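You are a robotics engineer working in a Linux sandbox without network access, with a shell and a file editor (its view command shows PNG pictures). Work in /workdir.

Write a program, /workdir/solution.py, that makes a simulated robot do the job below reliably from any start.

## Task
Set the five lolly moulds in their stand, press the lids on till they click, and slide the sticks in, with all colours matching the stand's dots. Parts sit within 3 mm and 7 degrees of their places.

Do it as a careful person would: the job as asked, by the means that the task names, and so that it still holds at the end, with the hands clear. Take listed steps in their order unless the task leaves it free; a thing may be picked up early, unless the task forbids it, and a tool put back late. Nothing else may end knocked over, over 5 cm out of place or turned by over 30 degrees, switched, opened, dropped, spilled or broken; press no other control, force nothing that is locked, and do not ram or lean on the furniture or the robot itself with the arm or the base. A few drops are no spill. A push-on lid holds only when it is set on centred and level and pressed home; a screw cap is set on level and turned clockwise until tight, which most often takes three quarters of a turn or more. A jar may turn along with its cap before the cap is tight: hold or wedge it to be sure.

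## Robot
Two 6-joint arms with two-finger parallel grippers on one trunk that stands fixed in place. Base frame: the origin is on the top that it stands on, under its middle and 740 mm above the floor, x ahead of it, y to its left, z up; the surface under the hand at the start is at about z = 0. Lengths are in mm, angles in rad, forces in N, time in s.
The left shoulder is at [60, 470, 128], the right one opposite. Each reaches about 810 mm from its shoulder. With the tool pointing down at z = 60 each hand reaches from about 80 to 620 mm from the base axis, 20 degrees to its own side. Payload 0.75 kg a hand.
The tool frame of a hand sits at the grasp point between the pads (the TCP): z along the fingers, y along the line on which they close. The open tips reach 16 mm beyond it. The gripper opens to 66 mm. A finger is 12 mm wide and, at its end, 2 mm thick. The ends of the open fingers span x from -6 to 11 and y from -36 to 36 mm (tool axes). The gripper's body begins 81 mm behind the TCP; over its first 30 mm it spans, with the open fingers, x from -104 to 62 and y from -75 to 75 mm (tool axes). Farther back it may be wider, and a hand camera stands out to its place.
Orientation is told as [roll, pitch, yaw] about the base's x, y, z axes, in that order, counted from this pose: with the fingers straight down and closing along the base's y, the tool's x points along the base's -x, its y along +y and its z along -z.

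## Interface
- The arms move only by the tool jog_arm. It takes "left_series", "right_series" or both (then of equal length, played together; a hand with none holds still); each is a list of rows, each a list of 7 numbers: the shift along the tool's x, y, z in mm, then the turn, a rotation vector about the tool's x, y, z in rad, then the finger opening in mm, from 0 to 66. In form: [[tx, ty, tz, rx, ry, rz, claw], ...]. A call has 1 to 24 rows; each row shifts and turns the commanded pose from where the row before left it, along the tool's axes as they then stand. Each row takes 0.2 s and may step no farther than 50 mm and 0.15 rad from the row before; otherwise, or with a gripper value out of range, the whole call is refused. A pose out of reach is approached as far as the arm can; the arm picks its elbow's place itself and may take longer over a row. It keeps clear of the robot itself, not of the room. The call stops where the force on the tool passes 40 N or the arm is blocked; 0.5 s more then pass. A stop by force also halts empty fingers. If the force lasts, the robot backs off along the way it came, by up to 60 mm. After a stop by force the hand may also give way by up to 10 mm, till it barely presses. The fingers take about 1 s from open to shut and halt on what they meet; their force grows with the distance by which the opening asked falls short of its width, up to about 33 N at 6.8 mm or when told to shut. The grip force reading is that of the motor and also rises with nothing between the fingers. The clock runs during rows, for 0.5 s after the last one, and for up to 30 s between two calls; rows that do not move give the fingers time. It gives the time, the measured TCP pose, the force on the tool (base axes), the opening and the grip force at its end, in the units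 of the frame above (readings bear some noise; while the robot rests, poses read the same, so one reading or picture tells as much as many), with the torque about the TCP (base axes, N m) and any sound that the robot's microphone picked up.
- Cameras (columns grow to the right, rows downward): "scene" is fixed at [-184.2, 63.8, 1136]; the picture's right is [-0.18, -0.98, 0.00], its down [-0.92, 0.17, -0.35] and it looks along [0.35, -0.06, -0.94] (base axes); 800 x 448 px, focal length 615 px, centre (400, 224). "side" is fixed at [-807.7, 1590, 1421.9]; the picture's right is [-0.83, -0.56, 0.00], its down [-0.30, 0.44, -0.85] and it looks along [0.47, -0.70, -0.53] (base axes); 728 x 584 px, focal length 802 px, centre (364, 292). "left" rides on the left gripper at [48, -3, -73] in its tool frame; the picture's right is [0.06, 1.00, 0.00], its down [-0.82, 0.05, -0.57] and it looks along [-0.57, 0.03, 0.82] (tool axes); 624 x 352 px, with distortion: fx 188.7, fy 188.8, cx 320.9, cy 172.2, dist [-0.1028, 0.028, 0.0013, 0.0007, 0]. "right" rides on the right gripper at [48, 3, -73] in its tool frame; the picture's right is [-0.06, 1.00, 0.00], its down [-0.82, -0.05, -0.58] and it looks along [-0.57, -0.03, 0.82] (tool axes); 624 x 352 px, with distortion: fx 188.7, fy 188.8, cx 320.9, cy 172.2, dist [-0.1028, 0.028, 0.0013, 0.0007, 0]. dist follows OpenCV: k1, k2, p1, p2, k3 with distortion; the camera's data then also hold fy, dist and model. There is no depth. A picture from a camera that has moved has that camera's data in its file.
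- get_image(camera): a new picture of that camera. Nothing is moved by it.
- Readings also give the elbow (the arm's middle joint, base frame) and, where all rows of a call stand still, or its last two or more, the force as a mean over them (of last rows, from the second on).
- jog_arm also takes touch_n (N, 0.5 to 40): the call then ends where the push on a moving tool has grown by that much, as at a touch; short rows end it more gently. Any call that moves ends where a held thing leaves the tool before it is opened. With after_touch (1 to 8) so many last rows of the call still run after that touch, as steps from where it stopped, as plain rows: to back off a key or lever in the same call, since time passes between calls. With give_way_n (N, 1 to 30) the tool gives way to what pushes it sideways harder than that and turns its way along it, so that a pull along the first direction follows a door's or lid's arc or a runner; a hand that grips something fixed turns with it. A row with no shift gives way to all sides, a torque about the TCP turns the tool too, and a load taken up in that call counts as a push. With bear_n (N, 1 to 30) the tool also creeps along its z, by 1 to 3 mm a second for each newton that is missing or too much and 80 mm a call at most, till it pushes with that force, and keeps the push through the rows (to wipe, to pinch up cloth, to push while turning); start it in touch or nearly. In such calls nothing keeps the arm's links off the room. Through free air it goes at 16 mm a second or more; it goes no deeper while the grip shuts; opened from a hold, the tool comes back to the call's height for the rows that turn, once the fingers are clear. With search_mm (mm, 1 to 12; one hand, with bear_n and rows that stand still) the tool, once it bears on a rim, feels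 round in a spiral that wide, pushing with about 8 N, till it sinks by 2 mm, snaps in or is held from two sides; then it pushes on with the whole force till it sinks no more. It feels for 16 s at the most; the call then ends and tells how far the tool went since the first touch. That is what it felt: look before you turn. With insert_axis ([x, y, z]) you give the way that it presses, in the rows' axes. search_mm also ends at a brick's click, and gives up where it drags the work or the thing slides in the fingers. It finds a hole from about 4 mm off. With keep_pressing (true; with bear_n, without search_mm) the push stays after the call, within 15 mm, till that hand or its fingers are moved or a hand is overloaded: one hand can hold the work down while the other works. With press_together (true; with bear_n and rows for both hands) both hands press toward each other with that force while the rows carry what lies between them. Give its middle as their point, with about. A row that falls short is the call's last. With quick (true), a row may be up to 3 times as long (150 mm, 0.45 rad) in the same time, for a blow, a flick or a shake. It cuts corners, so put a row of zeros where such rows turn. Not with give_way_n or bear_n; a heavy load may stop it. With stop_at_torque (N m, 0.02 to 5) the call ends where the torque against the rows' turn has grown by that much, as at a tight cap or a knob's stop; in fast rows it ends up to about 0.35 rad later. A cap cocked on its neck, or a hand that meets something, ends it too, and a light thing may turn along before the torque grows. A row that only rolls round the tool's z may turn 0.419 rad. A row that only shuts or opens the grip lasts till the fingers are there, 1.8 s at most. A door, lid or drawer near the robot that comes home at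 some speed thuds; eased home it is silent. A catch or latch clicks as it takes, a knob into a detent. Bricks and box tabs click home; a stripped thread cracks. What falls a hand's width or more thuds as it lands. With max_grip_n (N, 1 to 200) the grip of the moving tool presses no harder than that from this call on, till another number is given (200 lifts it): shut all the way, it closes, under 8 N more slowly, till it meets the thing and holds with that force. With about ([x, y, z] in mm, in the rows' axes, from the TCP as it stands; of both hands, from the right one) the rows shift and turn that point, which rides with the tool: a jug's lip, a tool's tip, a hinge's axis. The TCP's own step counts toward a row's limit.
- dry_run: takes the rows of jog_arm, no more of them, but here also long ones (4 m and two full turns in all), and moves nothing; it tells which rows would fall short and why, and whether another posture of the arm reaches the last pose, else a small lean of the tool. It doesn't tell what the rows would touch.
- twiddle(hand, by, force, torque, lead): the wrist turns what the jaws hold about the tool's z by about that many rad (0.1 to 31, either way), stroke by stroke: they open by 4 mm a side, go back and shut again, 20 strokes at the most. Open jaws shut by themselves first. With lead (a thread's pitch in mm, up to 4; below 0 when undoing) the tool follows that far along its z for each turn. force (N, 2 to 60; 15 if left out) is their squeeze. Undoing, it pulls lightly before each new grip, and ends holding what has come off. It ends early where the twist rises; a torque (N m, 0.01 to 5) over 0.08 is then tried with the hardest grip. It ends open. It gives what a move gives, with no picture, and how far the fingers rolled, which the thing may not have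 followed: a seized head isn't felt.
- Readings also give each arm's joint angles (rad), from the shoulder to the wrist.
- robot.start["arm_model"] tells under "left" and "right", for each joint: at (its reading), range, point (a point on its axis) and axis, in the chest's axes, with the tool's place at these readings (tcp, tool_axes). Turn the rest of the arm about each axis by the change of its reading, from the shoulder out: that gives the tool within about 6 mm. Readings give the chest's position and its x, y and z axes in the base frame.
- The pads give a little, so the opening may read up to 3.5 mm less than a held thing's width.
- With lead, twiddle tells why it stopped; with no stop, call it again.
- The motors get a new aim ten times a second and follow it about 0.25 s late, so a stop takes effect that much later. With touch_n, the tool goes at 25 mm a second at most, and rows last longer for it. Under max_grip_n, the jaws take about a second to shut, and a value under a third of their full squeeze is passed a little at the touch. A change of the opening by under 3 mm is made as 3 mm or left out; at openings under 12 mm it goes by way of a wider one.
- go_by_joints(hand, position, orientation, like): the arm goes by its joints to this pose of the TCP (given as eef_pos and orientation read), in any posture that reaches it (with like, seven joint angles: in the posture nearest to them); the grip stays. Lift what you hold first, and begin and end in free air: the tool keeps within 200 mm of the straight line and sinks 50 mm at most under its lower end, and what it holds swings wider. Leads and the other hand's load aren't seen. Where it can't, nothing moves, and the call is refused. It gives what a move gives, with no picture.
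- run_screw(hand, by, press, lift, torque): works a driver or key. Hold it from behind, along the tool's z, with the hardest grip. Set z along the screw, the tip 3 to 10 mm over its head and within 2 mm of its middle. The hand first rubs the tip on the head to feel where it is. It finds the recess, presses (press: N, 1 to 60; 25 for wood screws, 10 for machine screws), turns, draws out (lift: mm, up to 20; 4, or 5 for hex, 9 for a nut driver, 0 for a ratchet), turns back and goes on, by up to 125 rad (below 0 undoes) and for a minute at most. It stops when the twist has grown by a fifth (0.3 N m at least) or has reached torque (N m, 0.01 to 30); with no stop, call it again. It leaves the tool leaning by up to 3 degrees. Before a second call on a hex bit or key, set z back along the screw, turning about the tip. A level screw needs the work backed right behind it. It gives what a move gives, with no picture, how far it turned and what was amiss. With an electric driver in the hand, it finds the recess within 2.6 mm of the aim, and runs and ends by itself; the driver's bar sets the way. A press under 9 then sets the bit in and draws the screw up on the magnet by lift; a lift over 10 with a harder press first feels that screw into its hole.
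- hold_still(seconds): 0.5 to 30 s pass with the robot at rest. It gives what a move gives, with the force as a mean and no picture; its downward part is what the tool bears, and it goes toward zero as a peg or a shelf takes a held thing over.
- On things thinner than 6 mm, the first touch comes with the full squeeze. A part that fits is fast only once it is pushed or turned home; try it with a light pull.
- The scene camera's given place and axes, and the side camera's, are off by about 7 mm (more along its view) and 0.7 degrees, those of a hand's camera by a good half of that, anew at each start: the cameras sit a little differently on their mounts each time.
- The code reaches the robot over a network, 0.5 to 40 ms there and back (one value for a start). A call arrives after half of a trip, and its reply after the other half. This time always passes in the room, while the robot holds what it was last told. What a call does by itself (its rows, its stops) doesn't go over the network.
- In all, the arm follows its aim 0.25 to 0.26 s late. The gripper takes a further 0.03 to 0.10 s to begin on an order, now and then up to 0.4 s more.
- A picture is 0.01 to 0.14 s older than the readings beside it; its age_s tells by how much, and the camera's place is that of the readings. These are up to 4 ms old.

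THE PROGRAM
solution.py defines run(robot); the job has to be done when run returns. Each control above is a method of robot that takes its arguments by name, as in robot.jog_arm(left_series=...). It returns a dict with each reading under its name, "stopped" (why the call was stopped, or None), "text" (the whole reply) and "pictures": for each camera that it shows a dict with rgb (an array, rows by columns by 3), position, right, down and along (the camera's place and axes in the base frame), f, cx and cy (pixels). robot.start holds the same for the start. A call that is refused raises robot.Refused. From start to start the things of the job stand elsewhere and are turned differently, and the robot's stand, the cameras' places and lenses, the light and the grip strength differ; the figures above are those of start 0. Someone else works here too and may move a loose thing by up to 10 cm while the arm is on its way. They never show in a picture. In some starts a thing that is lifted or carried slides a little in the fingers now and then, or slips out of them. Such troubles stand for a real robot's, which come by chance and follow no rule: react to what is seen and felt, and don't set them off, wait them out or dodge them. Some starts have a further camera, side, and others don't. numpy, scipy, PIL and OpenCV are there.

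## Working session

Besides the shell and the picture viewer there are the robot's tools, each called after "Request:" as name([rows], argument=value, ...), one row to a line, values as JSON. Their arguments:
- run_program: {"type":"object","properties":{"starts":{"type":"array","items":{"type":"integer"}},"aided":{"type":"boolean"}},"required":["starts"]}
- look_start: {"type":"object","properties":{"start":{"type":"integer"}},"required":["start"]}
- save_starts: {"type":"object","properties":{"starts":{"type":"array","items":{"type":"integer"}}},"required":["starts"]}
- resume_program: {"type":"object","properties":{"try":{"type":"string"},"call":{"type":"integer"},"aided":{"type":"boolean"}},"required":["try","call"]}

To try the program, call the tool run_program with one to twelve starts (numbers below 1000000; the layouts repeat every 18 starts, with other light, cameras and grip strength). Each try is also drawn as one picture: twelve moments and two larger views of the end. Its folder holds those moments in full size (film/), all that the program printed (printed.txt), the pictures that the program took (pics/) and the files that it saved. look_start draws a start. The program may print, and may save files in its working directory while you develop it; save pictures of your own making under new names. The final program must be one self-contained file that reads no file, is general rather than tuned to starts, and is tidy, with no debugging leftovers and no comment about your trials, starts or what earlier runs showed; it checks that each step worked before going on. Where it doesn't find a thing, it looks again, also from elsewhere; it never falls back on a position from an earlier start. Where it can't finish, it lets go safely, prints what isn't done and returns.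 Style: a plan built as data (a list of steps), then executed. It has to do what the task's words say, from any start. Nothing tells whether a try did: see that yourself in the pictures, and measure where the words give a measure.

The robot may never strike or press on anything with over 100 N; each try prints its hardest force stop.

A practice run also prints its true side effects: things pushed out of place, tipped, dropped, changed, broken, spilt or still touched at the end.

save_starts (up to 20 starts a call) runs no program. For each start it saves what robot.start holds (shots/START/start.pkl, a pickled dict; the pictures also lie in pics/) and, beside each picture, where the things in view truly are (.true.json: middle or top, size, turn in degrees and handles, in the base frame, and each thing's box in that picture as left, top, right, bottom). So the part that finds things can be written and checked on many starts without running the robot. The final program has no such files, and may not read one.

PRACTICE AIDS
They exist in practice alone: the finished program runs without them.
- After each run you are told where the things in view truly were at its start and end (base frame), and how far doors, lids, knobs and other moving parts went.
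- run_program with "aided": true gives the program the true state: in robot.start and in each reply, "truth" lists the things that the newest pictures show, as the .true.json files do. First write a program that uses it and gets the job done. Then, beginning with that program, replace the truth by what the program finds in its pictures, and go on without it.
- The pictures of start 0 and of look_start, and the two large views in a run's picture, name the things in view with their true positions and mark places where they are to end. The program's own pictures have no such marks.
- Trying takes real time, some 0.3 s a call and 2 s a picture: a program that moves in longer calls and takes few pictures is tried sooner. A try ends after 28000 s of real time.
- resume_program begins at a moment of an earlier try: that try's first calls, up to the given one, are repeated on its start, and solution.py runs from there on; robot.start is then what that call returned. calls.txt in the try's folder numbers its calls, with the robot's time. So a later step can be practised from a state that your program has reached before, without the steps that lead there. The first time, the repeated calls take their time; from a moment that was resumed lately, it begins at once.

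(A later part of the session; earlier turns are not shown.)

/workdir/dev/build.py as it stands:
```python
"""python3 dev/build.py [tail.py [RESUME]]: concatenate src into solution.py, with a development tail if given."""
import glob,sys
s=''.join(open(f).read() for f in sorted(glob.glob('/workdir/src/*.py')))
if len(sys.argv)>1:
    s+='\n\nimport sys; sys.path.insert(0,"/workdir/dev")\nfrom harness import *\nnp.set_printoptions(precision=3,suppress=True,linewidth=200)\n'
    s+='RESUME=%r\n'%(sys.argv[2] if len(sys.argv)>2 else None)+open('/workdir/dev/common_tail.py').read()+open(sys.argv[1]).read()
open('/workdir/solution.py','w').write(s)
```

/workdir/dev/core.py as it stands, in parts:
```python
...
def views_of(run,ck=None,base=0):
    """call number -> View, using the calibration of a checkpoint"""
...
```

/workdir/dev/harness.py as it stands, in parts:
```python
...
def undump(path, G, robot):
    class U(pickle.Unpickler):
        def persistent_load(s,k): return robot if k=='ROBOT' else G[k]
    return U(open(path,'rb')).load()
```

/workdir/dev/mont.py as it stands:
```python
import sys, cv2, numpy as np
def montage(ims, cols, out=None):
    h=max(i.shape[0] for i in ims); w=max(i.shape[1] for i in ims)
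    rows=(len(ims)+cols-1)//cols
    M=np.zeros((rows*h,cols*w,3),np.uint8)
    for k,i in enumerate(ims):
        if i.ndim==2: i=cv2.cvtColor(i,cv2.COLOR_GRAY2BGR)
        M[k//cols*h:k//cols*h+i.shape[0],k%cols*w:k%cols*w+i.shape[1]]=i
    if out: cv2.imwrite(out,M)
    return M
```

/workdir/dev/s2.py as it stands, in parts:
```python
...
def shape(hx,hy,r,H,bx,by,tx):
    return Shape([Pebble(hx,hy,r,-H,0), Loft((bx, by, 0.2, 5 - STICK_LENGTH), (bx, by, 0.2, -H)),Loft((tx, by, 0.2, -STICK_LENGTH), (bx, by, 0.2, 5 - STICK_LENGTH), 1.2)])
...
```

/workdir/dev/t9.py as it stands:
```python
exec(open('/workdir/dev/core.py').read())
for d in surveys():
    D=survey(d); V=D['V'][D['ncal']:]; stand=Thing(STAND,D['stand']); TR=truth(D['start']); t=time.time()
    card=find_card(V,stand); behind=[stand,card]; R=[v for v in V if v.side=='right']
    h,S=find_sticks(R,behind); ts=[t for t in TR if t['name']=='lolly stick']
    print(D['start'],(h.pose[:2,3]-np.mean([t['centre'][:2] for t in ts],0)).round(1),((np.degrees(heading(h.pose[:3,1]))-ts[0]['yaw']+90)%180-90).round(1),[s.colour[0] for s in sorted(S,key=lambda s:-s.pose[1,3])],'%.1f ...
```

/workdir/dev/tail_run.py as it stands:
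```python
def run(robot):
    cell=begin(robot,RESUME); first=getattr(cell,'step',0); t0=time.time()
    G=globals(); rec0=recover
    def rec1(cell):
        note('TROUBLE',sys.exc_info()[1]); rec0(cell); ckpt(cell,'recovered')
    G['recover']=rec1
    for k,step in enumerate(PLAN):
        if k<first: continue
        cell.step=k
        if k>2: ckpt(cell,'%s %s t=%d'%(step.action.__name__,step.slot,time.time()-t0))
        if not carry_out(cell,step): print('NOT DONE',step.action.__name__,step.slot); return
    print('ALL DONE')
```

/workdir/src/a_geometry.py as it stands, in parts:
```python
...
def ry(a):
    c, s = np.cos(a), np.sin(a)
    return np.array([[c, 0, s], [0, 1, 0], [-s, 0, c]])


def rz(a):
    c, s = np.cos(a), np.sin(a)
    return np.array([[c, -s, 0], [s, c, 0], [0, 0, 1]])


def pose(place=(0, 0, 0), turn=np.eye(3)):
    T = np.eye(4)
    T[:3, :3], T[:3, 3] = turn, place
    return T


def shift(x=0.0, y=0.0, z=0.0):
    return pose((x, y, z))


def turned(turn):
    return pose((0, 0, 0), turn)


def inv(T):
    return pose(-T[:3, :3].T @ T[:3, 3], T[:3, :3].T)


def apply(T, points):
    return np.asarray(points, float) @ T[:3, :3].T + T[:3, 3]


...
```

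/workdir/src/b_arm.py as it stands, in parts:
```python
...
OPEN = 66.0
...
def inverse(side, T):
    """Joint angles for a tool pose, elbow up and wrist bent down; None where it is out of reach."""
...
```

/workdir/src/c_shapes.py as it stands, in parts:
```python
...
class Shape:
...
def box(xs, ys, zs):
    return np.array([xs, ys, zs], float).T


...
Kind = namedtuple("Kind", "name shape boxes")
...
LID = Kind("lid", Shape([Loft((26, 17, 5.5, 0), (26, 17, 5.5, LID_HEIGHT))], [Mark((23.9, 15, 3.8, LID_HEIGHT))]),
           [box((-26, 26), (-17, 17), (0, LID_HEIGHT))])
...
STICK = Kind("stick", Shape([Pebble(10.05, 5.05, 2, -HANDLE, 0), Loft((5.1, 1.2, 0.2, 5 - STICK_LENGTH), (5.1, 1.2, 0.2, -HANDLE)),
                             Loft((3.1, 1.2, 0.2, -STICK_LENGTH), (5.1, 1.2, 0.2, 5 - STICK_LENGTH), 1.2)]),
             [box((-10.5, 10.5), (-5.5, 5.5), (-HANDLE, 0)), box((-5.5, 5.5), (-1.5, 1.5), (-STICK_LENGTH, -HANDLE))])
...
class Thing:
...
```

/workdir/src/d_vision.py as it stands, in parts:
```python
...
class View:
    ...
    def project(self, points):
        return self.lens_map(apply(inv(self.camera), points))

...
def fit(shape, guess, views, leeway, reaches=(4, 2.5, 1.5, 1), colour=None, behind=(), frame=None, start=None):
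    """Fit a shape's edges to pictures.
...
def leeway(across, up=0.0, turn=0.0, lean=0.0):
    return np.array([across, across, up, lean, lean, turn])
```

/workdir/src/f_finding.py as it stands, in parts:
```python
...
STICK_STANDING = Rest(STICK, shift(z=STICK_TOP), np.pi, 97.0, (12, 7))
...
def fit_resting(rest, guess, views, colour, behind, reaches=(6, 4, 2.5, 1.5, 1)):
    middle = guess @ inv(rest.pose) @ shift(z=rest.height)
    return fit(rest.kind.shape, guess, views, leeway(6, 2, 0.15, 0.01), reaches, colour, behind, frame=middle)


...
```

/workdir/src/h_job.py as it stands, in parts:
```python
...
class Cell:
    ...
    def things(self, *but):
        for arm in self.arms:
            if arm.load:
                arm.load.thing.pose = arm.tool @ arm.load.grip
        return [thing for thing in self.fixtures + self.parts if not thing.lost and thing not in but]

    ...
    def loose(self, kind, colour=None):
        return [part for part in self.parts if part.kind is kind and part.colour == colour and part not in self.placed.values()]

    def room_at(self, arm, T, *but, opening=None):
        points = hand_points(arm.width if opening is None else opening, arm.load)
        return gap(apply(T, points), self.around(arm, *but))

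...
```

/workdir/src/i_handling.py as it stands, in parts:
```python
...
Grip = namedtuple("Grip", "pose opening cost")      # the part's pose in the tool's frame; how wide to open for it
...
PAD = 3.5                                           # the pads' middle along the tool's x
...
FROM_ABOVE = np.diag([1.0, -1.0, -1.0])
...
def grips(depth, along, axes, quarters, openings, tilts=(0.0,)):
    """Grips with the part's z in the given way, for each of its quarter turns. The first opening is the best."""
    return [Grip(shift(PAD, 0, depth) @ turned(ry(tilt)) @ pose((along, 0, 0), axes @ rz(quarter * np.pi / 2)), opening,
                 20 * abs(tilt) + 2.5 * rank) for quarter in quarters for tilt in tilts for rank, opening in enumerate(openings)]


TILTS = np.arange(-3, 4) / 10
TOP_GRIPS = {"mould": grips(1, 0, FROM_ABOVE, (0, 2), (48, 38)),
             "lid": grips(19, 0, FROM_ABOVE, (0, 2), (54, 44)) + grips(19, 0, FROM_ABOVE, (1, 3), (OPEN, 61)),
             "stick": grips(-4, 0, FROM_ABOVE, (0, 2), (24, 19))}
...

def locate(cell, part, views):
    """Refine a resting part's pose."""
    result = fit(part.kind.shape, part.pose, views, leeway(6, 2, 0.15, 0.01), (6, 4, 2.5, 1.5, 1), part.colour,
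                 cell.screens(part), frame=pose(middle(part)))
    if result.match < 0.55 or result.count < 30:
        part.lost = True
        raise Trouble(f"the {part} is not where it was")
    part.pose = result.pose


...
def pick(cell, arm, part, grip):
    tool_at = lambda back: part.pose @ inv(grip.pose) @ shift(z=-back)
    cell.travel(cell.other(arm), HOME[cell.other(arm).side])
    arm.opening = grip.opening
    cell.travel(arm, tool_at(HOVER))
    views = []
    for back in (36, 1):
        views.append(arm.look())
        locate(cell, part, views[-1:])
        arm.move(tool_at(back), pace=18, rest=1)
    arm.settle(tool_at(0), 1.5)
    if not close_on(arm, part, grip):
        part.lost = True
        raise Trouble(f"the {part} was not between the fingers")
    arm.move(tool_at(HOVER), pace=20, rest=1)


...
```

```bash
cd /workdir; grep -v "settle\|locate_stand" runs/016_start0/log.txt | cut -c1-130 | head -120; cat > dev/d1.py <<'EOF'
exec(open('/workdir/dev/core.py').read())
d=glob.glob('runs/016_start0')[0]; ck=sorted(glob.glob(d+'/ck/*.pkl'),key=lambda f:int(os.path.basename(f)[:-4]))[-1]
cell=undump(ck,globals(),None)
for t in cell.things(): print(t,t.pose[:3,3])
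lid=cell.loose(LID,'red')[0]
for g in TOP_GRIPS['lid']:
    T=lid.pose@inv(g.pose); print(g.opening,inverse('right',T),cell.room_at(cell.right,T,lid,opening=g.opening))
EOF
python3 dev/d1.py
```

```text
64 == ckpt set_mould 0 t=61
66 fit locate None m 1.00 n 176 [-0.2 0.3 1.5 | 0.4 0.0 -0.1] at [315.6  39.   14.3]
68 fit locate None m 1.00 n 155 [-0.3 0.3 0.0 | 0.2 0.0 -0.0] at [315.3  39.4  14.6]
71 grip left 0 {'max_grip_n': 18.0} -> 37.8 16.3 None
74 fit check_hold None m 0.92 n 131 [-0.0 -1.2 0.0 | -0.5 0.1 0.1] at [263.   47.1 164.4]
77 fit hand_over None m 0.80 n 189 [0.8 0.8 -0.4 | -0.0 -0.4 0.2] at [264.1  46.8 164.7]
79 grip right 0 {'max_grip_n': 18.0} -> 27.3 15.4 None
80 grip left 57.8 {} -> 57.9 0.0 None
85 fit check_hold None m 0.87 n 168 [-0.1 -0.8 0.3 | 0.0 0.1 -0.2] at [ 347.6 -122.1  206.2]
91 grip right 35.3 {} -> 35.2 0.1 None
93 fit locate_seated None m 0.94 n 137 [0.1 -0.0 -0.1 | -0.0 -0.0 0.0] at [ 302.6 -122.4   98.5]
93 == ckpt set_mould 1 t=97
96 fit locate None m 0.81 n 257 [-0.1 0.6 1.8 | 0.6 0.1 0.1] at [179.7   2.8  14.3]
98 fit locate None m 0.78 n 257 [0.2 0.0 0.6 | 0.2 0.1 0.0] at [179.9   2.8  15.1]
100 grip left 0 {'max_grip_n': 18.0} -> 37.8 16.3 None
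103 fit check_hold None m 0.87 n 229 [0.2 -0.2 0.4 | 0.2 -0.2 0.1] at [261.8  48.5 168.5]
106 fit hand_over None m 0.77 n 186 [1.8 2.0 0.4 | -0.3 -0.2 -0.3] at [263.6  47.5 170.2]
108 grip right 0 {'max_grip_n': 18.0} -> 27.3 15.4 None
109 grip left 57.8 {} -> 57.9 0.1 None
114 fit check_hold None m 0.83 n 167 [-0.3 -1.0 -0.2 | 0.0 0.6 0.0] at [ 348.1 -172.6  209.9]
123 grip right 35.3 {} -> 35.2 0.0 None
125 fit locate_seated None m 0.93 n 137 [-0.2 0.5 -0.2 | 0.0 -0.0 -0.2] at [ 301.3 -172.    98.5]
125 == ckpt set_mould 2 t=133
128 fit locate None m 0.96 n 174 [-0.5 0.3 1.8 | 0.2 -0.1 0.0] at [171.7 161.2  14.8]
130 fit locate None m 0.92 n 172 [0.3 0.2 0.0 | -0.0 -0.0 0.4] at [171.8 161.4  14.9]
132 grip left 0 {'max_grip_n': 18.0} -> 37.6 16.4 None
136 fit check_hold None m 0.87 n 131 [-0.0 -1.0 0.7 | -0.4 0.3 0.4] at [261.1  46.6 162.2]
139 fit hand_over None m 0.79 n 180 [1.9 1.2 -1.3 | -0.1 0.3 0.1] at [263.6  45.9 162.1]
141 grip right 0 {'max_grip_n': 18.0} -> 27.3 16.6 None
142 grip left 57.6 {} -> 57.6 0.2 None
147 fit check_hold None m 0.83 n 167 [0.6 -0.9 0.5 | 0.4 1.1 -0.0] at [ 345.6 -223.7  208.9]
156 grip right 35.3 {} -> 34.8 0.0 None
158 fit locate_seated None m 0.92 n 137 [0.7 -0.3 -0.2 | 0.0 -0.0 -0.0] at [ 301.3 -222.6   98.4]
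158 == ckpt set_mould 3 t=175
161 fit locate None m 0.97 n 174 [-0.4 -0.1 -0.0 | 0.3 0.0 0.2] at [409.  160.9  14.2]
163 fit locate None m 1.00 n 155 [-0.3 0.2 0.0 | 0.3 0.1 -0.1] at [408.7 161.1  14.5]
165 grip left 0 {'max_grip_n': 18.0} -> 37.8 15.9 None
168 fit check_hold None m 0.91 n 133 [0.1 0.2 0.0 | -0.4 0.2 -0.2] at [260.5  47.3 166.2]
171 fit hand_over None m 0.84 n 185 [0.6 1.3 -0.5 | -0.3 0.2 -0.1] at [261.9  47.5 166.7]
173 grip right 0 {'max_grip_n': 18.0} -> 27.3 15.4 None
174 grip left 57.8 {} -> 57.9 0.0 None
178 fit check_hold None m 0.80 n 167 [0.0 -1.3 0.3 | 0.1 0.9 -0.3] at [ 345.  -275.   209.1]
184 grip right 35.1 {} -> 34.8 0.2 None
186 fit locate_seated None m 0.92 n 137 [0.6 0.1 -0.2 | -0.0 -0.0 0.3] at [ 299.8 -272.1   98.6]
186 == ckpt set_mould 4 t=210
189 fit locate None m 0.78 n 238 [-0.3 0.3 1.0 | 0.3 -0.1 -0.0] at [114.  -58.3  13.6]
191 fit locate None m 0.68 n 246 [0.3 -0.4 -1.2 | -1.5 0.4 0.1] at [114.2 -58.6  11.2]
197 grip left 0 {'max_grip_n': 18.0} -> 37.8 16.9 None
201 fit check_hold None m 0.88 n 231 [0.2 -0.8 -1.6 | -0.0 1.9 -0.3] at [261.8  48.7 169.2]
204 fit hand_over None m 0.81 n 186 [1.0 1.5 0.0 | -0.5 0.1 -0.0] at [263.2  48.4 170.3]
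206 grip right 0 {'max_grip_n': 18.0} -> 27.3 15.4 None
207 grip left 57.8 {} -> 57.9 0.1 None
211 fit check_hold None m 0.83 n 167 [-0.2 -0.8 0.1 | 0.3 0.7 0.0] at [ 343.6 -323.5  210.6]
218 grip right 35.3 {} -> 35.2 0.1 None
220 fit locate_seated None m 0.92 n 137 [0.1 0.9 -0.2 | 0.0 0.1 -0.3] at [ 298.5 -321.7   98.8]
220 == ckpt set_lid 0 t=248
220 TROUBLE there is no way to grip the red lid
222 == ckpt recovered
222 TROUBLE there is no way to grip the red lid
224 == ckpt recovered
224 TROUBLE there is no way to grip the red lid
226 == ckpt recovered
226 TROUBLE there is no way to grip the red lid
228 == ckpt recovered
228 TROUBLE there is no way to grip the red lid
230 == ckpt recovered
trunk [0. 0. 0.]
other work [0. 0. 0.]
stand [ 300.048 -222.617   -0.068]
card [ 526.014 -331.882  135.924]
stick holder [ 355.324 -480.599    0.   ]
red stick [ 361.784 -513.979  109.   ]
orange stick [ 342.403 -413.838  109.   ]
yellow stick [ 368.244 -547.36   109.   ]
green stick [ 355.324 -480.599  109.   ]
blue stick [ 348.863 -447.218  109.   ]
red lid [ 191.225 -476.874    0.253]
orange lid [ 189.881 -354.905    0.284]
yellow lid [ 400.09 -156.04   -0.61]
green lid [ 156.304 -203.854    0.026]
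blue lid [  75.039 -285.735    1.742]
mould [ 300.788 -222.88    98.932]
mould [ 298.522 -321.736   98.932]
mould [ 299.833 -272.561   98.932]
mould [ 300.715 -172.159   98.932]
mould [ 301.805 -122.68    98.932]
54 [-0.055 -0.518  2.816  0.001  0.843  3.071] -44.82613041789881
44 [-0.055 -0.518  2.816  0.001  0.843  3.071] -44.82613041789881
54 [-0.051 -0.484  2.796  0.001  0.829 -0.067] -4.687552632551615
44 [-0.051 -0.484  2.796  0.001  0.829 -0.067] -4.687552632551615
66.0 [-0.026 -0.502  2.806  0.001  0.836 -1.613] -19.327470232354187
61 [-0.026 -0.502  2.806  0.001  0.836 -1.613] -19.327470232354187
66.0 [-0.08  -0.5    2.805  0.001  0.835  1.476] -19.12849060269228
61 [-0.08  -0.5    2.805  0.001  0.835  1.476] -19.12849060269228
```

```bash
cd /workdir && cat > dev/d2.py <<'EOF'
exec(open('/workdir/dev/core.py').read())
cell,V=views_of('016_start0')
ims=[]
for n,v in V.items():
    u=v.project(np.array([[60,-470,40.],[60,470,40]]))
    d=apply(inv(v.camera),[60,-470,40.])
    if n<64 and d[2]>0 and 30<u[0,0]<600 and 20<u[0,1]<300 and len(ims)<4:
        im=cv2.resize(v.raw[:,:,::-1],None,fx=1.5,fy=1.5); im=(255*(im/255)**.6).astype(np.uint8)
        for r,z,c in ((90,0,(0,255,0)),(90,15,(0,255,0)),(50,15,(0,255,255)),(50,100,(0,255,255)),(50,170,(255,255,0))):
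            a=np.arange(48)*np.pi/24
            for p in v.project(np.c_[60+r*np.cos(a),-470+r*np.sin(a),0*a+z]): cv2.circle(im,tuple((p*1.5).astype(int).tolist()),1,c,-1)
        ims.append(im)
montage(ims,2,'v/a.png')
EOF
python3 dev/d2.py
```

```text
(no output)
```

View /workdir/v/a.png

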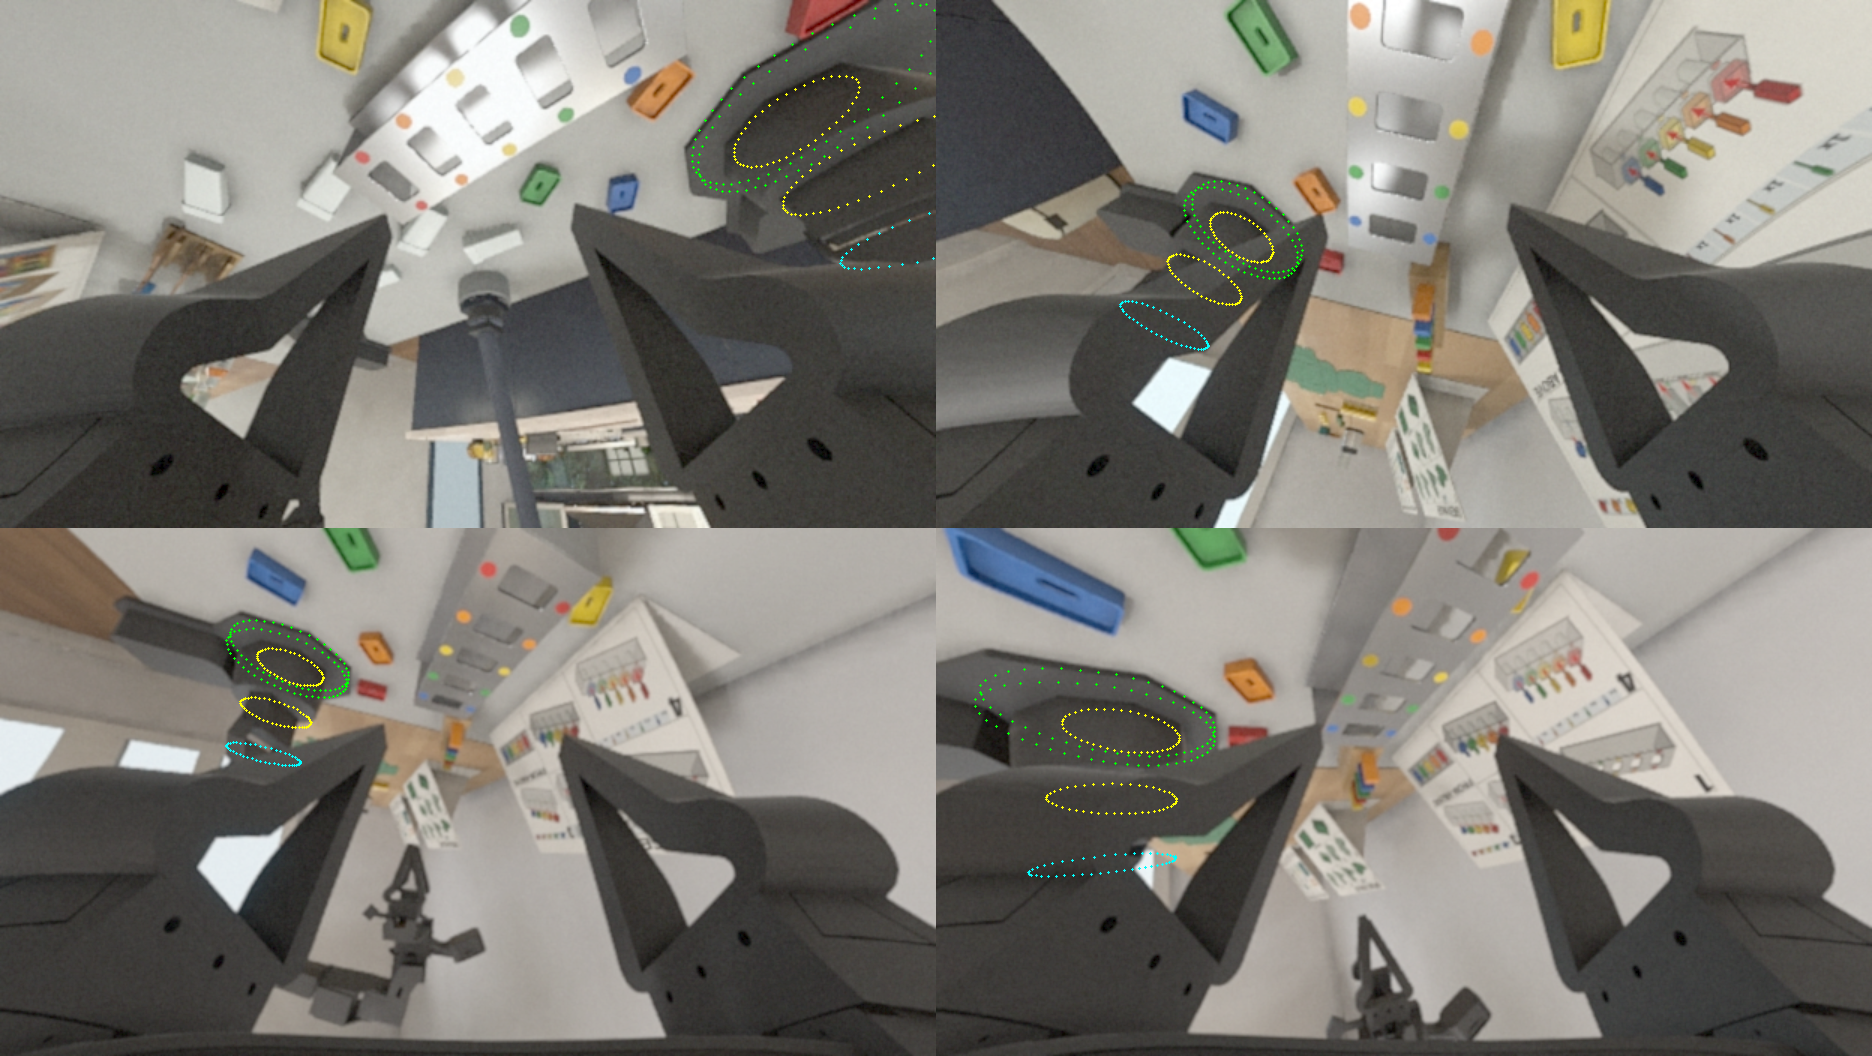

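View /workdir/start0/pics/000_side.png

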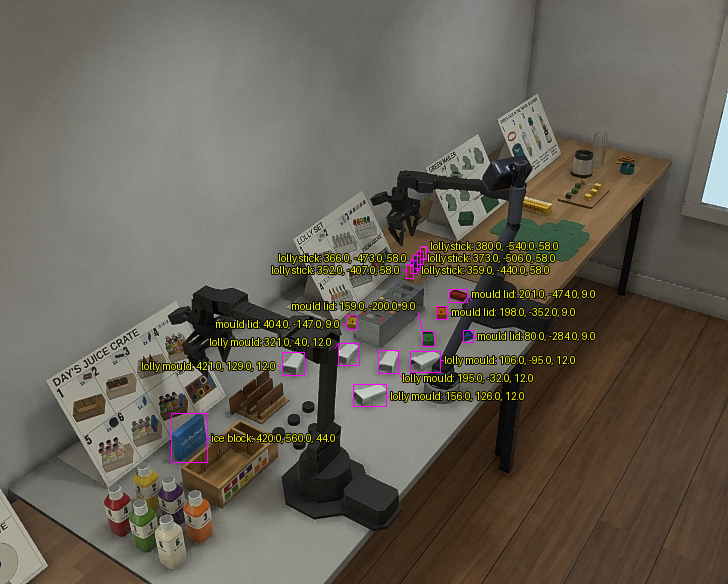

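```bash
cd /workdir && python3 - <<'EOF'
s=open('/workdir/src/g_room.py').read()
a=s.index("TRUNK = "); b=s.index("HOME = ")
s=s[:a]+'''DRUMS = [(0, 0, 46, 70), (0, 0, 30, 900)] + [(60, y, radius, top) for y in (-470, 470) for radius, top in ((100, 10), (62, 150))]
TRUNK = Thing(Kind("trunk", None, [box((x - a * radius, x + a * radius), (y - b * radius, y + b * radius), (0, top))
                                   for x, y, radius, top in DRUMS for a, b in ((1, 0.42), (0.77, 0.77), (0.42, 1))]), np.eye(4))
'''+s[b:]
open('/workdir/src/g_room.py','w').write(s)

s=open('/workdir/src/f_finding.py').read()
s=s.replace("""    return fit(rest.kind.shape, guess, views, leeway(6, 2, 0.15, 0.01), reaches""","""    shape = Shape(STICK.shape.solids[:1]) if rest is STICK_STANDING else rest.kind.shape     # the holder hides the blade
    return fit(shape, guess, views, leeway(6, 2, 0.15, 0.01), reaches""")
open('/workdir/src/f_finding.py','w').write(s)

s=open('/workdir/src/i_handling.py').read()
s=s.replace("Grip(shift(PAD, 0, depth) @ turned(ry(tilt)) @ pose((along, 0, 0), axes @ rz(quarter * np.pi / 2)), opening,\n                 20 * abs(tilt) + 2.5 * rank) for",
"Grip(shift(PAD, 0, depth + 6 * abs(tilt)) @ turned(ry(tilt)) @ pose((along, 0, 0), axes @ rz(quarter * np.pi / 2)),\n                 opening, 20 * abs(tilt) + 2.5 * rank)\n            for")
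s=s.replace('''"lid": grips(19, 0, FROM_ABOVE, (0, 2), (54, 44)) + grips(19, 0, FROM_ABOVE, (1, 3), (OPEN, 61)),''','''"lid": grips(19, 0, FROM_ABOVE, (0, 2), (54, 44), 1.5 * TILTS) + grips(19, 0, FROM_ABOVE, (1, 3), (OPEN, 61), 1.5 * TILTS),''')
s=s.replace("TILTS = np.arange(-3, 4) / 10","TILTS = np.array([0, -1, 1, -2, 2, -3, 3]) / 10")
s=s.replace("locate(cell, part, views[-1:])","locate(cell, part, views)")
open('/workdir/src/i_handling.py','w').write(s)
EOF
python3 dev/d1.py | tail -56 | awk '{print $1,$NF}' | tr '\n' ';' | cut -c1-900; echo; python3 dev/t9.py; python3 dev/build.py dev/tail_run.py
```

```text
54 -36.18482209689722;44 -36.18482209689722;54 -44.8246955412511;44 -44.8246955412511;54 -25.217259967982557;44 -25.217259967982557;54 -46.48767953596575;44 -46.48767953596575;54 -12.452182429179516;44 -12.452182429179516;54 -44.69008864316585;44 -44.69008864316585;54 8.028190952206074;44 8.028190952206074;54 8.312447367448385;44 8.312447367448385;54 11.19563544225069;44 11.19563544225069;54 -10.710782765614212;44 -10.710782765614212;54 -3.2430437036773725;44 -3.2430437036773725;54 -24.970228848285046;44 -24.970228848285046;54 -17.658253299994698;44 -17.658253299994698;54 -29.530057728672944;44 -29.530057728672944;66.0 -6.136143665371591;61 -6.136143665371591;66.0 -6.230735527545946;61 -6.230735527545946;66.0 -6.078303541486136;61 -6.078303541486136;66.0 -6.201658375369803;61 -6.201658375369803;66.0 -5.833823438843737;61 -5.833823438843737;66.0 -6.092148452158824;61 -6.092148452158824;66

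0 [-9.9 -6.7] -0.9 ['o', 'b', 'g', 'r', 'y'] 2.7
1 [-4.5  0. ] 0.4 ['o', 'b', 'g', 'r', 'y'] 2.7
2 [ 1.3 -2.5] -0.6 ['o', 'b', 'g', 'r', 'y'] 2.6
3 [2.5 3.5] 1.3 ['o', 'b', 'g', 'r', 'y'] 2.7
4 [-0.8  0.5] 0.0 ['o', 'b', 'g', 'r', 'y'] 2.0
5 [ 4.6 -1.3] -1.1 ['o', 'b', 'g', 'r', 'y'] 2.4
6 [-2.8 -8.4] -0.6 ['o', 'b', 'g', 'r', 'y'] 2.3
7 [-5.5 -0. ] -0.6 ['o', 'b', 'g', 'r', 'y'] 2.7
8 [1.8 5.2] 0.5 ['o', 'b', 'g', 'r', 'y'] 2.6
9 [-1.7  3.2] 0.1 ['o', 'b', 'g', 'r', 'y'] 2.3
```

Request:
run_program(starts=[0,2,10,11])

```text
start 0: the program ran to its end; ended at 566 s after 388 calls; force stops 0; side effects: none; picture: runs/017_start0/film.png
truly, at the start (base frame, mm): lolly mould middle [106.0, -95.0, 12.0], turned 76.0 degrees; lolly stick middle [373.0, -506.0, 58.0], turned -78.0 degrees; lolly mould middle [195.0, -32.0, 12.0], turned 108.0 degrees; lolly stick middle [352.0, -407.0, 58.0], turned -78.0 degrees; lolly mould middle [321.0, 4.0, 12.0], turned 96.0 degrees; lolly stick middle [380.0, -540.0, 58.0], turned -78.0 degrees; lolly mould middle [156.0, 126.0, 12.0], turned 69.0 degrees; lolly stick middle [366.0, -473.0, 58.0], turned -78.0 degrees; lolly mould middle [421.0, 129.0, 12.0], turned 109.0 degrees; lolly stick middle [359.0, -440.0, 58.0], turned -78.0 degrees; mould lid middle [201.0, -474.0, 9.0], turned -90.0 degrees; mould lid middle [198.0, -352.0, 9.0], turned 31.0 degrees; mould lid middle [404.0, -147.0, 9.0], turned -155.0 degrees; mould lid middle [159.0, -200.0, 9.0], turned 34.0 degrees; mould lid middle [80.0, -284.0, 9.0], turned 68.0 degrees; ice block middle [420.0, 560.0, 44.0], turned -90.0 degrees
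truly, at the end (base frame, mm): lolly mould middle [305.0, -315.0, 57.0], turned 90.0 degrees; lolly stick middle [306.0, -114.0, 98.0], turned -91.0 degrees; lolly mould middle [306.0, -164.0, 57.0], turned 90.0 degrees; lolly stick middle [351.0, -407.0, 58.0], turned -79.0 degrees; lolly mould middle [305.0, -114.0, 57.0], turned 90.0 degrees; lolly stick middle [378.0, -540.0, 58.0], turned -79.0 degrees; lolly mould middle [306.0, -214.0, 57.0], turned 90.0 degrees; lolly stick middle [365.0, -473.0, 58.0], turned -79.0 degrees; lolly mould middle [305.0, -265.0, 57.0], turned 90.0 degrees; lolly stick middle [358.0, -440.0, 58.0], turned -79.0 degrees; mould lid middle [305.0, -114.0, 103.0], turned -91.0 degrees; mould lid middle [306.0, -164.0, 103.0], turned 90.0 degrees; mould lid middle [306.0, -214.0, 103.0], turned 89.0 degrees; mould lid middle [305.0, -265.0, 103.0], turned 89.0 degrees; mould lid middle [305.0, -315.0, 103.0], turned 91.0 degrees; short divider middle [349.0, 325.0, 35.0], turned -90.0 degrees
set_lid 1: the orange lid caught on the rim
slide_stick 0: the red stick is not in its seat
slide_stick 0: there is no way to grip the red stick
slide_stick 0: there is no way to grip the red stick
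slide_stick 0: there is no way to grip the red stick
slide_stick 0: there is no way to grip the red stick
NOT DONE slide_stick 0

start 2: the program ran to its end; ended at 353 s after 242 calls; force stops 0; side effects: lolly mould4 is still touched; picture: runs/017_start2/film.png
truly, at the start (base frame, mm): lolly mould middle [158.0, 31.0, 12.0], turned 115.0 degrees; lolly stick middle [411.0, -345.0, 58.0], turned -86.0 degrees; lolly mould middle [264.0, 54.0, 12.0], turned 94.0 degrees; lolly stick middle [405.0, -243.0, 58.0], turned -86.0 degrees; lolly mould middle [415.0, 57.0, 12.0], turned 75.0 degrees; lolly stick middle [414.0, -379.0, 58.0], turned -86.0 degrees; lolly mould middle [168.0, 172.0, 12.0], turned 90.0 degrees; lolly stick middle [409.0, -311.0, 58.0], turned -86.0 degrees; lolly mould middle [338.0, 186.0, 12.0], turned 81.0 degrees; lolly stick middle [407.0, -277.0, 58.0], turned -86.0 degrees; mould lid middle [338.0, -482.0, 9.0], turned 143.0 degrees; mould lid middle [179.0, -264.0, 9.0], turned 52.0 degrees; mould lid middle [116.0, -177.0, 9.0], turned 143.0 degrees; mould lid middle [179.0, -71.0, 9.0], turned -141.0 degrees; mould lid middle [244.0, -383.0, 9.0], turned -151.0 degrees; lolly stand middle [305.0, -165.0, 42.0], turned -90.0 degrees
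truly, at the end (base frame, mm): lolly mould middle [304.0, -116.0, 57.0], turned 90.0 degrees; lolly stick middle [411.0, -345.0, 58.0], turned -86.0 degrees; lolly mould middle [305.0, -65.0, 57.0], turned 90.0 degrees; lolly stick middle [405.0, -243.0, 58.0], turned -86.0 degrees; lolly mould middle [415.0, 57.0, 12.0], turned 75.0 degrees; lolly stick middle [414.0, -379.0, 58.0], turned -86.0 degrees; lolly mould middle [304.0, -164.0, 57.0], turned 90.0 degrees; lolly stick middle [409.0, -311.0, 58.0], turned -86.0 degrees; lolly mould middle [301.0, -216.0, 118.0], turned 90.0 degrees; lolly stick middle [407.0, -277.0, 58.0], turned -86.0 degrees; mould lid middle [338.0, -482.0, 9.0], turned 143.0 degrees; mould lid middle [179.0, -264.0, 9.0], turned 52.0 degrees; mould lid middle [116.0, -177.0, 9.0], turned 143.0 degrees; mould lid middle [179.0, -71.0, 9.0], turned -141.0 degrees; mould lid middle [244.0, -383.0, 9.0], turned -151.0 degrees; lolly stand middle [305.0, -165.0, 42.0], turned -90.0 degrees
set_mould 1: the mould is not seen in the fingers
set_mould 1: the mould is not seen in the fingers
set_mould 3: the mould did not go all the way in
set_mould 3: the mould did not go all the way in
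set_mould 3: the mould did not go all the way in
set_mould 3: the mould did not go all the way in
set_mould 3: the mould did not go all the way in
NOT DONE set_mould 3

start 10: the program ran to its end; ended at 277 s after 195 calls; force stops 0; side effects: lolly mould0 is still touched; picture: runs/017_start10/film.png
truly, at the start (base frame, mm): lolly mould middle [151.0, -50.0, 12.0], turned 113.0 degrees; lolly stick middle [406.0, -528.0, 58.0], turned -98.0 degrees; lolly mould middle [284.0, -62.0, 12.0], turned 99.0 degrees; lolly stick middle [420.0, -427.0, 58.0], turned -98.0 degrees; lolly mould middle [411.0, -173.0, 12.0], turned 69.0 degrees; lolly stick middle [401.0, -562.0, 58.0], turned -98.0 degrees; lolly mould middle [194.0, 87.0, 12.0], turned 117.0 degrees; lolly stick middle [411.0, -494.0, 58.0], turned -98.0 degrees; lolly mould middle [385.0, -22.0, 12.0], turned 109.0 degrees; lolly stick middle [415.0, -461.0, 58.0], turned -98.0 degrees; mould lid middle [311.0, -566.0, 9.0], turned -1.0 degrees; mould lid middle [189.0, -369.0, 9.0], turned 70.0 degrees; mould lid middle [402.0, -364.0, 9.0], turned -120.0 degrees; mould lid middle [246.0, -536.0, 9.0], turned 126.0 degrees; mould lid middle [113.0, -605.0, 9.0], turned -56.0 degrees; ice block middle [420.0, 510.0, 44.0], turned -90.0 degrees
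truly, at the end (base frame, mm): lolly mould middle [283.0, 59.0, 134.0], turned 31.0 degrees; lolly stick middle [406.0, -528.0, 58.0], turned -98.0 degrees; lolly mould middle [284.0, -62.0, 12.0], turned 99.0 degrees; lolly stick middle [420.0, -427.0, 58.0], turned -98.0 degrees; lolly mould middle [411.0, -173.0, 12.0], turned 69.0 degrees; lolly stick middle [401.0, -562.0, 58.0], turned -98.0 degrees; lolly mould middle [304.0, -166.0, 57.0], turned 90.0 degrees; lolly stick middle [411.0, -494.0, 58.0], turned -98.0 degrees; lolly mould middle [304.0, -216.0, 57.0], turned 90.0 degrees; lolly stick middle [415.0, -461.0, 58.0], turned -98.0 degrees; mould lid middle [311.0, -566.0, 9.0], turned -1.0 degrees; mould lid middle [189.0, -369.0, 9.0], turned 70.0 degrees; mould lid middle [402.0, -364.0, 9.0], turned -120.0 degrees; mould lid middle [246.0, -536.0, 9.0], turned 126.0 degrees; mould lid middle [113.0, -605.0, 9.0], turned -56.0 degrees; bottle cap middle [268.0, 214.0, 8.0], turned -90.0 degrees
set_mould 1: the mould did not go all the way in
set_mould 1: the mould did not go all the way in
set_mould 2: the mould was not between the fingers
set_mould 2: the mould is not seen in the fingers
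set_mould 2: the mould is not seen in the fingers
set_mould 2: the mould is not seen in the fingers
set_mould 2: the mould is not seen in the fingers
NOT DONE set_mould 2

start 11: the program ran to its end; ended at 333 s after 227 calls; force stops 0; side effects: lolly mould4 is still touched; picture: runs/017_start11/film.png
truly, at the start (base frame, mm): lolly mould middle [217.0, 33.0, 12.0], turned 77.0 degrees; lolly stick middle [327.0, -437.0, 58.0], turned -82.0 degrees; lolly mould middle [299.0, 56.0, 12.0], turned 83.0 degrees; lolly stick middle [313.0, -336.0, 58.0], turned -82.0 degrees; lolly mould middle [409.0, -42.0, 12.0], turned 79.0 degrees; lolly stick middle [331.0, -471.0, 58.0], turned -82.0 degrees; lolly mould middle [235.0, 190.0, 12.0], turned 79.0 degrees; lolly stick middle [322.0, -403.0, 58.0], turned -82.0 degrees; lolly mould middle [410.0, 172.0, 12.0], turned 89.0 degrees; lolly stick middle [318.0, -369.0, 58.0], turned -82.0 degrees; mould lid middle [408.0, -415.0, 9.0], turned 174.0 degrees; mould lid middle [410.0, -271.0, 9.0], turned 65.0 degrees; mould lid middle [186.0, -104.0, 9.0], turned -120.0 degrees; mould lid middle [183.0, -240.0, 9.0], turned 172.0 degrees; mould lid middle [157.0, -343.0, 9.0], turned 124.0 degrees; short divider middle [349.0, 375.0, 35.0], turned -90.0 degrees
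truly, at the end (base frame, mm): lolly mould middle [304.0, -116.0, 57.0], turned 90.0 degrees; lolly stick middle [327.0, -437.0, 58.0], turned -82.0 degrees; lolly mould middle [305.0, -65.0, 57.0], turned 90.0 degrees; lolly stick middle [313.0, -336.0, 58.0], turned -82.0 degrees; lolly mould middle [409.0, -42.0, 12.0], turned 79.0 degrees; lolly stick middle [331.0, -471.0, 58.0], turned -82.0 degrees; lolly mould middle [305.0, -164.0, 57.0], turned 90.0 degrees; lolly stick middle [322.0, -403.0, 58.0], turned -82.0 degrees; lolly mould middle [346.0, -215.0, 170.0], turned 90.0 degrees; lolly stick middle [318.0, -369.0, 58.0], turned -82.0 degrees; mould lid middle [408.0, -415.0, 9.0], turned 174.0 degrees; mould lid middle [410.0, -271.0, 9.0], turned 65.0 degrees; mould lid middle [186.0, -104.0, 9.0], turned -120.0 degrees; mould lid middle [183.0, -240.0, 9.0], turned 172.0 degrees; mould lid middle [157.0, -343.0, 9.0], turned 124.0 degrees; lolly stand middle [305.0, -165.0, 42.0], turned -90.0 degrees
set_mould 0: the mould is not seen in the other hand
set_mould 0: the mould did not go all the way in
set_mould 1: the mould is not seen in the other hand
set_mould 2: the mould is not seen in the fingers
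set_mould 3: the mould is not seen in the fingers
set_mould 3: the mould is not seen in the fingers
set_mould 3: the mould is not seen in the fingers
set_mould 3: the mould is not seen in the fingers
set_mould 3: the mould is not seen in the fingers
NOT DONE set_mould 3
```

```bash
cd /workdir && for s in 2 10 11; do echo "--- $s"; grep -v "settle\|locate_stand\|grip \|recovered" runs/017_start$s/log.txt | sed 's/ None / /; s/fit //' | cut -c1-110 | head -42; done
```

```text
--- 2
64 == ckpt set_mould 0 t=72
66 locate m 1.00 n 188 [0.3 0.3 -0.4 | 0.1 0.0 0.3] at [264.4  95.5  16. ]
68 locate m 0.98 n 398 [-0.1 0.1 -0.0 | -0.1 0.1 -0.0] at [264.3  95.7  15.9]
73 check_hold m 0.82 n 232 [0.0 0.5 -0.2 | -0.3 0.2 -0.1] at [261.8  48.6 165.8]
76 hand_over m 0.46 n 182 [-0.6 -0.1 -7.0 | 1.2 0.0 0.7] at [265.7  51.5 160.8]
85 check_hold m 0.82 n 172 [0.8 -3.2 -0.6 | 0.2 1.1 0.3] at [354.2 -69.  205. ]
96 locate_seated m 0.92 n 137 [0.3 0.2 -0.2 | -0.0 -0.0 -0.3] at [310.  -64.9  98.5]
96 == ckpt set_mould 1 t=118
99 locate m 0.92 n 240 [-0.0 0.7 0.0 | 0.1 0.0 -0.0] at [142.8  68.5  15.2]
101 locate m 0.93 n 487 [0.1 -0.1 0.3 | 0.0 -0.0 0.0] at [142.8  68.4  15.5]
106 check_hold m 0.89 n 230 [-0.1 1.1 0.1 | -0.0 -0.1 -0.1] at [260.3  47.6 164.9]
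109 hand_over m 0.48 n 190 [-2.7 -0.0 -6.0 | 1.0 -1.0 -0.2] at [262.7  52.  160.6]
117 check_hold m 0.44 n 169 [0.6 -0.5 0.6 | 2.9 2.3 0.1] at [ 355.9 -117.   203.4]
117 TROUBLE the mould is not seen in the fingers
121 check_hold m 0.44 n 169 [0.9 -0.3 0.6 | 2.7 2.1 -0.1] at [ 354.5 -115.6  208.8]
121 TROUBLE the mould is not seen in the fingers
125 check_hold m 0.46 n 170 [0.7 -0.4 0.7 | 2.7 2.3 -0.0] at [ 355.5 -114.3  208.6]
133 locate_seated m 0.91 n 137 [-0.8 -0.7 0.2 | -0.0 -0.1 0.3] at [ 308.  -115.9   98.7]
133 == ckpt set_mould 2 t=168
136 locate m 1.00 n 188 [0.3 -0.0 0.6 | -0.0 0.0 -0.0] at [171.  213.4  16.2]
138 locate m 1.00 n 381 [-0.0 0.0 0.1 | 0.0 0.0 -0.0] at [171.  213.4  16.3]
143 check_hold m 0.92 n 175 [0.2 0.2 -0.2 | -0.3 0.1 -0.1] at [262.9  48.3 160.8]
146 hand_over m 0.58 n 186 [-2.9 -0.0 -6.7 | 0.4 -0.2 0.1] at [265.5  53.2 156.1]
156 check_hold m 0.46 n 172 [2.3 -0.8 -1.2 | 2.7 2.6 -0.2] at [ 353.4 -163.9  209.5]
164 locate_seated m 0.92 n 137 [-0.8 0.5 0.1 | 0.0 -0.0 -0.1] at [ 307.  -164.5   98.7]
164 == ckpt set_mould 3 t=213
167 locate m 0.90 n 155 [0.3 -0.2 0.5 | -0.1 0.0 -0.1] at [347.5 227.   17.1]
169 locate m 0.92 n 311 [0.1 -0.1 0.4 | -0.1 0.0 -0.1] at [347.7 226.9  17.4]
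175 check_hold m 0.81 n 234 [0.4 -0.9 0.5 | -0.2 0.1 0.4] at [262.6  47.3 163.3]
178 hand_over m 0.62 n 188 [-2.6 3.4 -5.3 | -1.4 0.1 0.2] at [266.7  52.6 162. ]
186 check_hold m 0.51 n 171 [2.4 -1.3 -4.3 | 0.3 2.9 -0.6] at [ 351.3 -216.2  213.6]
192 TROUBLE the mould did not go all the way in
197 check_hold m 0.55 n 174 [0.3 -0.0 -0.7 | -0.2 0.8 -0.1] at [ 351.9 -216.8  209.6]
203 TROUBLE the mould did not go all the way in
208 check_hold m 0.54 n 176 [0.4 0.2 -1.0 | -0.1 1.1 0.1] at [ 350.2 -216.2  210. ]
216 TROUBLE the mould did not go all the way in
221 check_hold m 0.56 n 177 [-0.6 -0.3 2.6 | -0.1 1.0 0.1] at [ 354.4 -216.   208.7]
226 TROUBLE the mould did not go all the way in
231 check_hold m 0.58 n 176 [1.4 0.3 0.4 | 0.2 -0.6 0.3] at [ 350.2 -216.2  211.5]
239 TROUBLE the mould did not go all the way in
--- 10
64 == ckpt set_mould 0 t=75
66 locate m 0.99 n 207 [-1.6 0.1 1.5 | -0.2 -0.1 -0.2] at [175.4 124.4  12.5]
68 locate m 0.99 n 391 [0.1 -0.1 0.2 | 0.1 -0.0 -0.0] at [175.6 124.3  12.7]
74 check_hold m 0.91 n 130 [0.9 -1.7 -0.1 | -0.2 0.4 0.3] at [263.6  46.  165.8]
77 hand_over m 0.53 n 186 [1.9 2.6 0.1 | -0.1 0.3 0.0] at [266.1  45.2 167.8]
85 check_hold m 0.48 n 169 [0.7 0.3 0.7 | 3.4 2.6 -0.2] at [ 349.9 -167.9  208.4]
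94 locate_seated m 0.93 n 138 [-0.7 -0.4 0.9 | 0.0 -0.1 -0.1] at [ 304.7 -169.7   98.6]
94 == ckpt set_mould 1 t=117
97 locate m 0.93 n 245 [-1.6 -0.6 1.2 | -0.0 -0.1 -0.4] at [370.6  14.1  13.6]
99 locate m 0.79 n 499 [0.6 -0.3 -0.6 | -0.0 0.1 -0.0] at [371.2  13.9  13. ]
104 check_hold m 0.87 n 157 [0.1 -3.0 -0.6 | 0.4 -0.3 0.5] at [262.1  46.3 164.2]
107 hand_over m 0.48 n 182 [0.9 2.7 0.4 | -0.8 0.5 -0.8] at [263.9  46.3 166.4]
116 check_hold m 0.50 n 171 [1.3 -1.3 -1.3 | 3.6 2.0 0.4] at [ 349.7 -221.5  208.2]
124 TROUBLE the mould did not go all the way in
129 check_hold m 0.52 n 171 [-0.1 -0.0 0.5 | 0.5 0.2 0.2] at [ 350.1 -219.1  208.6]
137 TROUBLE the mould did not go all the way in
142 check_hold m 0.50 n 176 [-1.0 -0.1 3.9 | -0.4 0.4 -0.4] at [ 352.  -220.5  206.3]
151 locate_seated m 0.91 n 139 [-0.4 -0.9 0.3 | 0.0 -0.1 0.0] at [ 304.1 -219.8   98.6]
151 == ckpt set_mould 2 t=185
154 locate m 0.99 n 208 [-0.3 -0.3 2.3 | -0.2 -0.1 -0.2] at [134.7 -12.8  13. ]
156 locate m 0.97 n 385 [-0.2 0.1 0.2 | 0.2 0.1 0.1] at [134.5 -12.7  13.3]
162 check_hold m 0.92 n 129 [2.1 -2.4 -0.3 | -0.2 0.8 0.6] at [263.   42.8 172.3]
165 hand_over m 0.51 n 180 [0.9 2.8 0.4 | -1.1 0.1 -0.3] at [264.9  42.9 174.6]
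174 TROUBLE the mould was not between the fingers
180 check_hold m 0.28 n 131 [-3.3 -0.6 1.3 | 0.2 0.1 0.5] at [262.8  48.4 161.9]
180 TROUBLE the mould is not seen in the fingers
185 check_hold m 0.29 n 134 [-2.5 -1.0 2.8 | 0.1 2.4 1.7] at [260.7  49.7 163.5]
185 TROUBLE the mould is not seen in the fingers
189 check_hold m 0.28 n 133 [-2.8 -0.7 1.6 | 0.1 1.4 0.1] at [263.   48.5 163.2]
189 TROUBLE the mould is not seen in the fingers
193 check_hold m 0.29 n 132 [-2.8 -0.8 2.8 | 0.3 2.0 0.9] at [263.3  47.4 161.9]
193 TROUBLE the mould is not seen in the fingers
--- 11
64 == ckpt set_mould 0 t=78
66 locate m 1.00 n 176 [0.7 -0.5 -0.1 | 0.1 -0.0 0.0] at [307.   94.1  18. ]
68 locate m 0.99 n 350 [0.1 0.1 -0.0 | 0.1 -0.0 0.0] at [307.2  94.1  18.1]
73 check_hold m 0.89 n 132 [0.2 -0.7 0.3 | -0.2 -0.1 0.0] at [261.3  47.5 162.9]
76 hand_over m 0.38 n 184 [-4.3 2.0 -13.2 | 0.1 -0.2 0.2] at [268.4  56.8 155.1]
76 TROUBLE the mould is not seen in the other hand
81 check_hold m 0.89 n 132 [0.0 -0.0 -0.1 | -0.0 -0.0 0.0] at [261.   47.5 165.2]
84 hand_over m 0.63 n 175 [0.0 3.8 -6.1 | -0.3 0.5 -0.2] at [267.1  51.  163.6]
92 check_hold m 0.48 n 173 [-0.4 -1.5 -0.2 | 0.2 2.9 -0.3] at [354.7 -71.  205.2]
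97 TROUBLE the mould did not go all the way in
102 check_hold m 0.50 n 179 [-0.4 -0.8 0.9 | -0.6 1.4 -0.8] at [354.1 -70.7 206.3]
113 locate_seated m 0.92 n 141 [-0.6 -0.5 0.5 | -0.0 -0.1 -0.4] at [307.6 -68.5  98.8]
113 == ckpt set_mould 1 t=145
116 locate m 0.84 n 258 [0.7 0.3 -0.9 | 0.1 -0.0 -0.6] at [230.4  71.1  16.6]
118 locate m 0.85 n 515 [0.1 -0.0 0.0 | 0.1 -0.0 -0.0] at [230.5  71.   16.7]
125 check_hold m 0.92 n 232 [0.2 2.0 0.2 | 0.0 -0.1 -0.2] at [261.3  48.8 162.9]
128 hand_over m 0.45 n 188 [-1.0 2.2 -6.2 | 0.0 -1.5 -0.6] at [265.9  52.6 160.1]
128 TROUBLE the mould is not seen in the other hand
133 check_hold m 0.94 n 232 [0.0 -0.0 -0.0 | -0.1 0.0 -0.0] at [261.5  47.7 164.2]
136 hand_over m 0.50 n 187 [-1.7 0.9 -6.0 | -0.7 -1.4 -0.3] at [264.9  51.7 160.6]
144 check_hold m 0.46 n 170 [-1.0 -0.2 3.7 | 2.0 2.0 0.4] at [ 355.  -120.2  202.6]
151 locate_seated m 0.91 n 139 [-0.7 -1.0 0.5 | -0.0 -0.1 -0.1] at [ 306.  -118.3   99.1]
151 == ckpt set_mould 2 t=205
154 locate m 0.88 n 174 [-0.4 -1.5 0.3 | -0.1 0.1 0.1] at [247.1 227.3  19.2]
156 locate m 0.92 n 330 [0.3 0.1 -0.8 | 0.3 -0.1 0.0] at [247.3 227.4  18.7]
161 check_hold m 0.90 n 132 [0.4 -1.1 0.6 | -0.1 0.3 -0.0] at [261.7  45.5 161.1]
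164 hand_over m 0.51 n 184 [-0.6 4.5 -9.5 | -1.3 0.1 -0.1] at [269.9  51.  157.6]
173 check_hold m 0.43 n 174 [-0.7 0.7 1.4 | 2.2 3.4 0.0] at [ 353.7 -168.8  206.3]
173 TROUBLE the mould is not seen in the fingers
177 check_hold m 0.48 n 174 [-0.7 0.3 1.3 | 2.0 3.3 1.4] at [ 352.5 -167.3  205. ]
184 locate_seated m 0.91 n 138 [0.2 0.1 0.2 | -0.0 -0.1 -0.4] at [ 305.3 -167.1   99.3]
184 == ckpt set_mould 3 t=249
187 locate m 0.94 n 174 [0.2 -0.4 -1.0 | 0.4 0.0 -0.0] at [413.9 210.6  17.9]
189 locate m 0.94 n 311 [0.3 -0.1 -0.0 | 0.4 0.0 -0.1] at [414.3 210.4  18.2]
196 check_hold m 0.89 n 133 [-0.0 -0.2 -0.1 | -0.2 -0.0 -0.0] at [262.   48.2 164.4]
199 hand_over m 0.50 n 184 [-1.4 3.6 -9.8 | -0.9 0.6 0.1] at [269.5  54.2 160. ]
209 check_hold m 0.44 n 175 [-0.6 -0.4 0.7 | 0.5 3.2 0.7] at [ 352.2 -220.8  208.6]
209 TROUBLE the mould is not seen in the fingers
213 check_hold m 0.44 n 175 [-0.8 -0.5 1.5 | 0.3 3.1 0.5] at [ 350.  -218.   204.3]
213 TROUBLE the mould is not seen in the fingers
217 check_hold m 0.43 n 175 [-0.8 -0.5 1.5 | 0.4 3.2 0.3] at [ 351.4 -219.8  206.5]
217 TROUBLE the mould is not seen in the fingers
```

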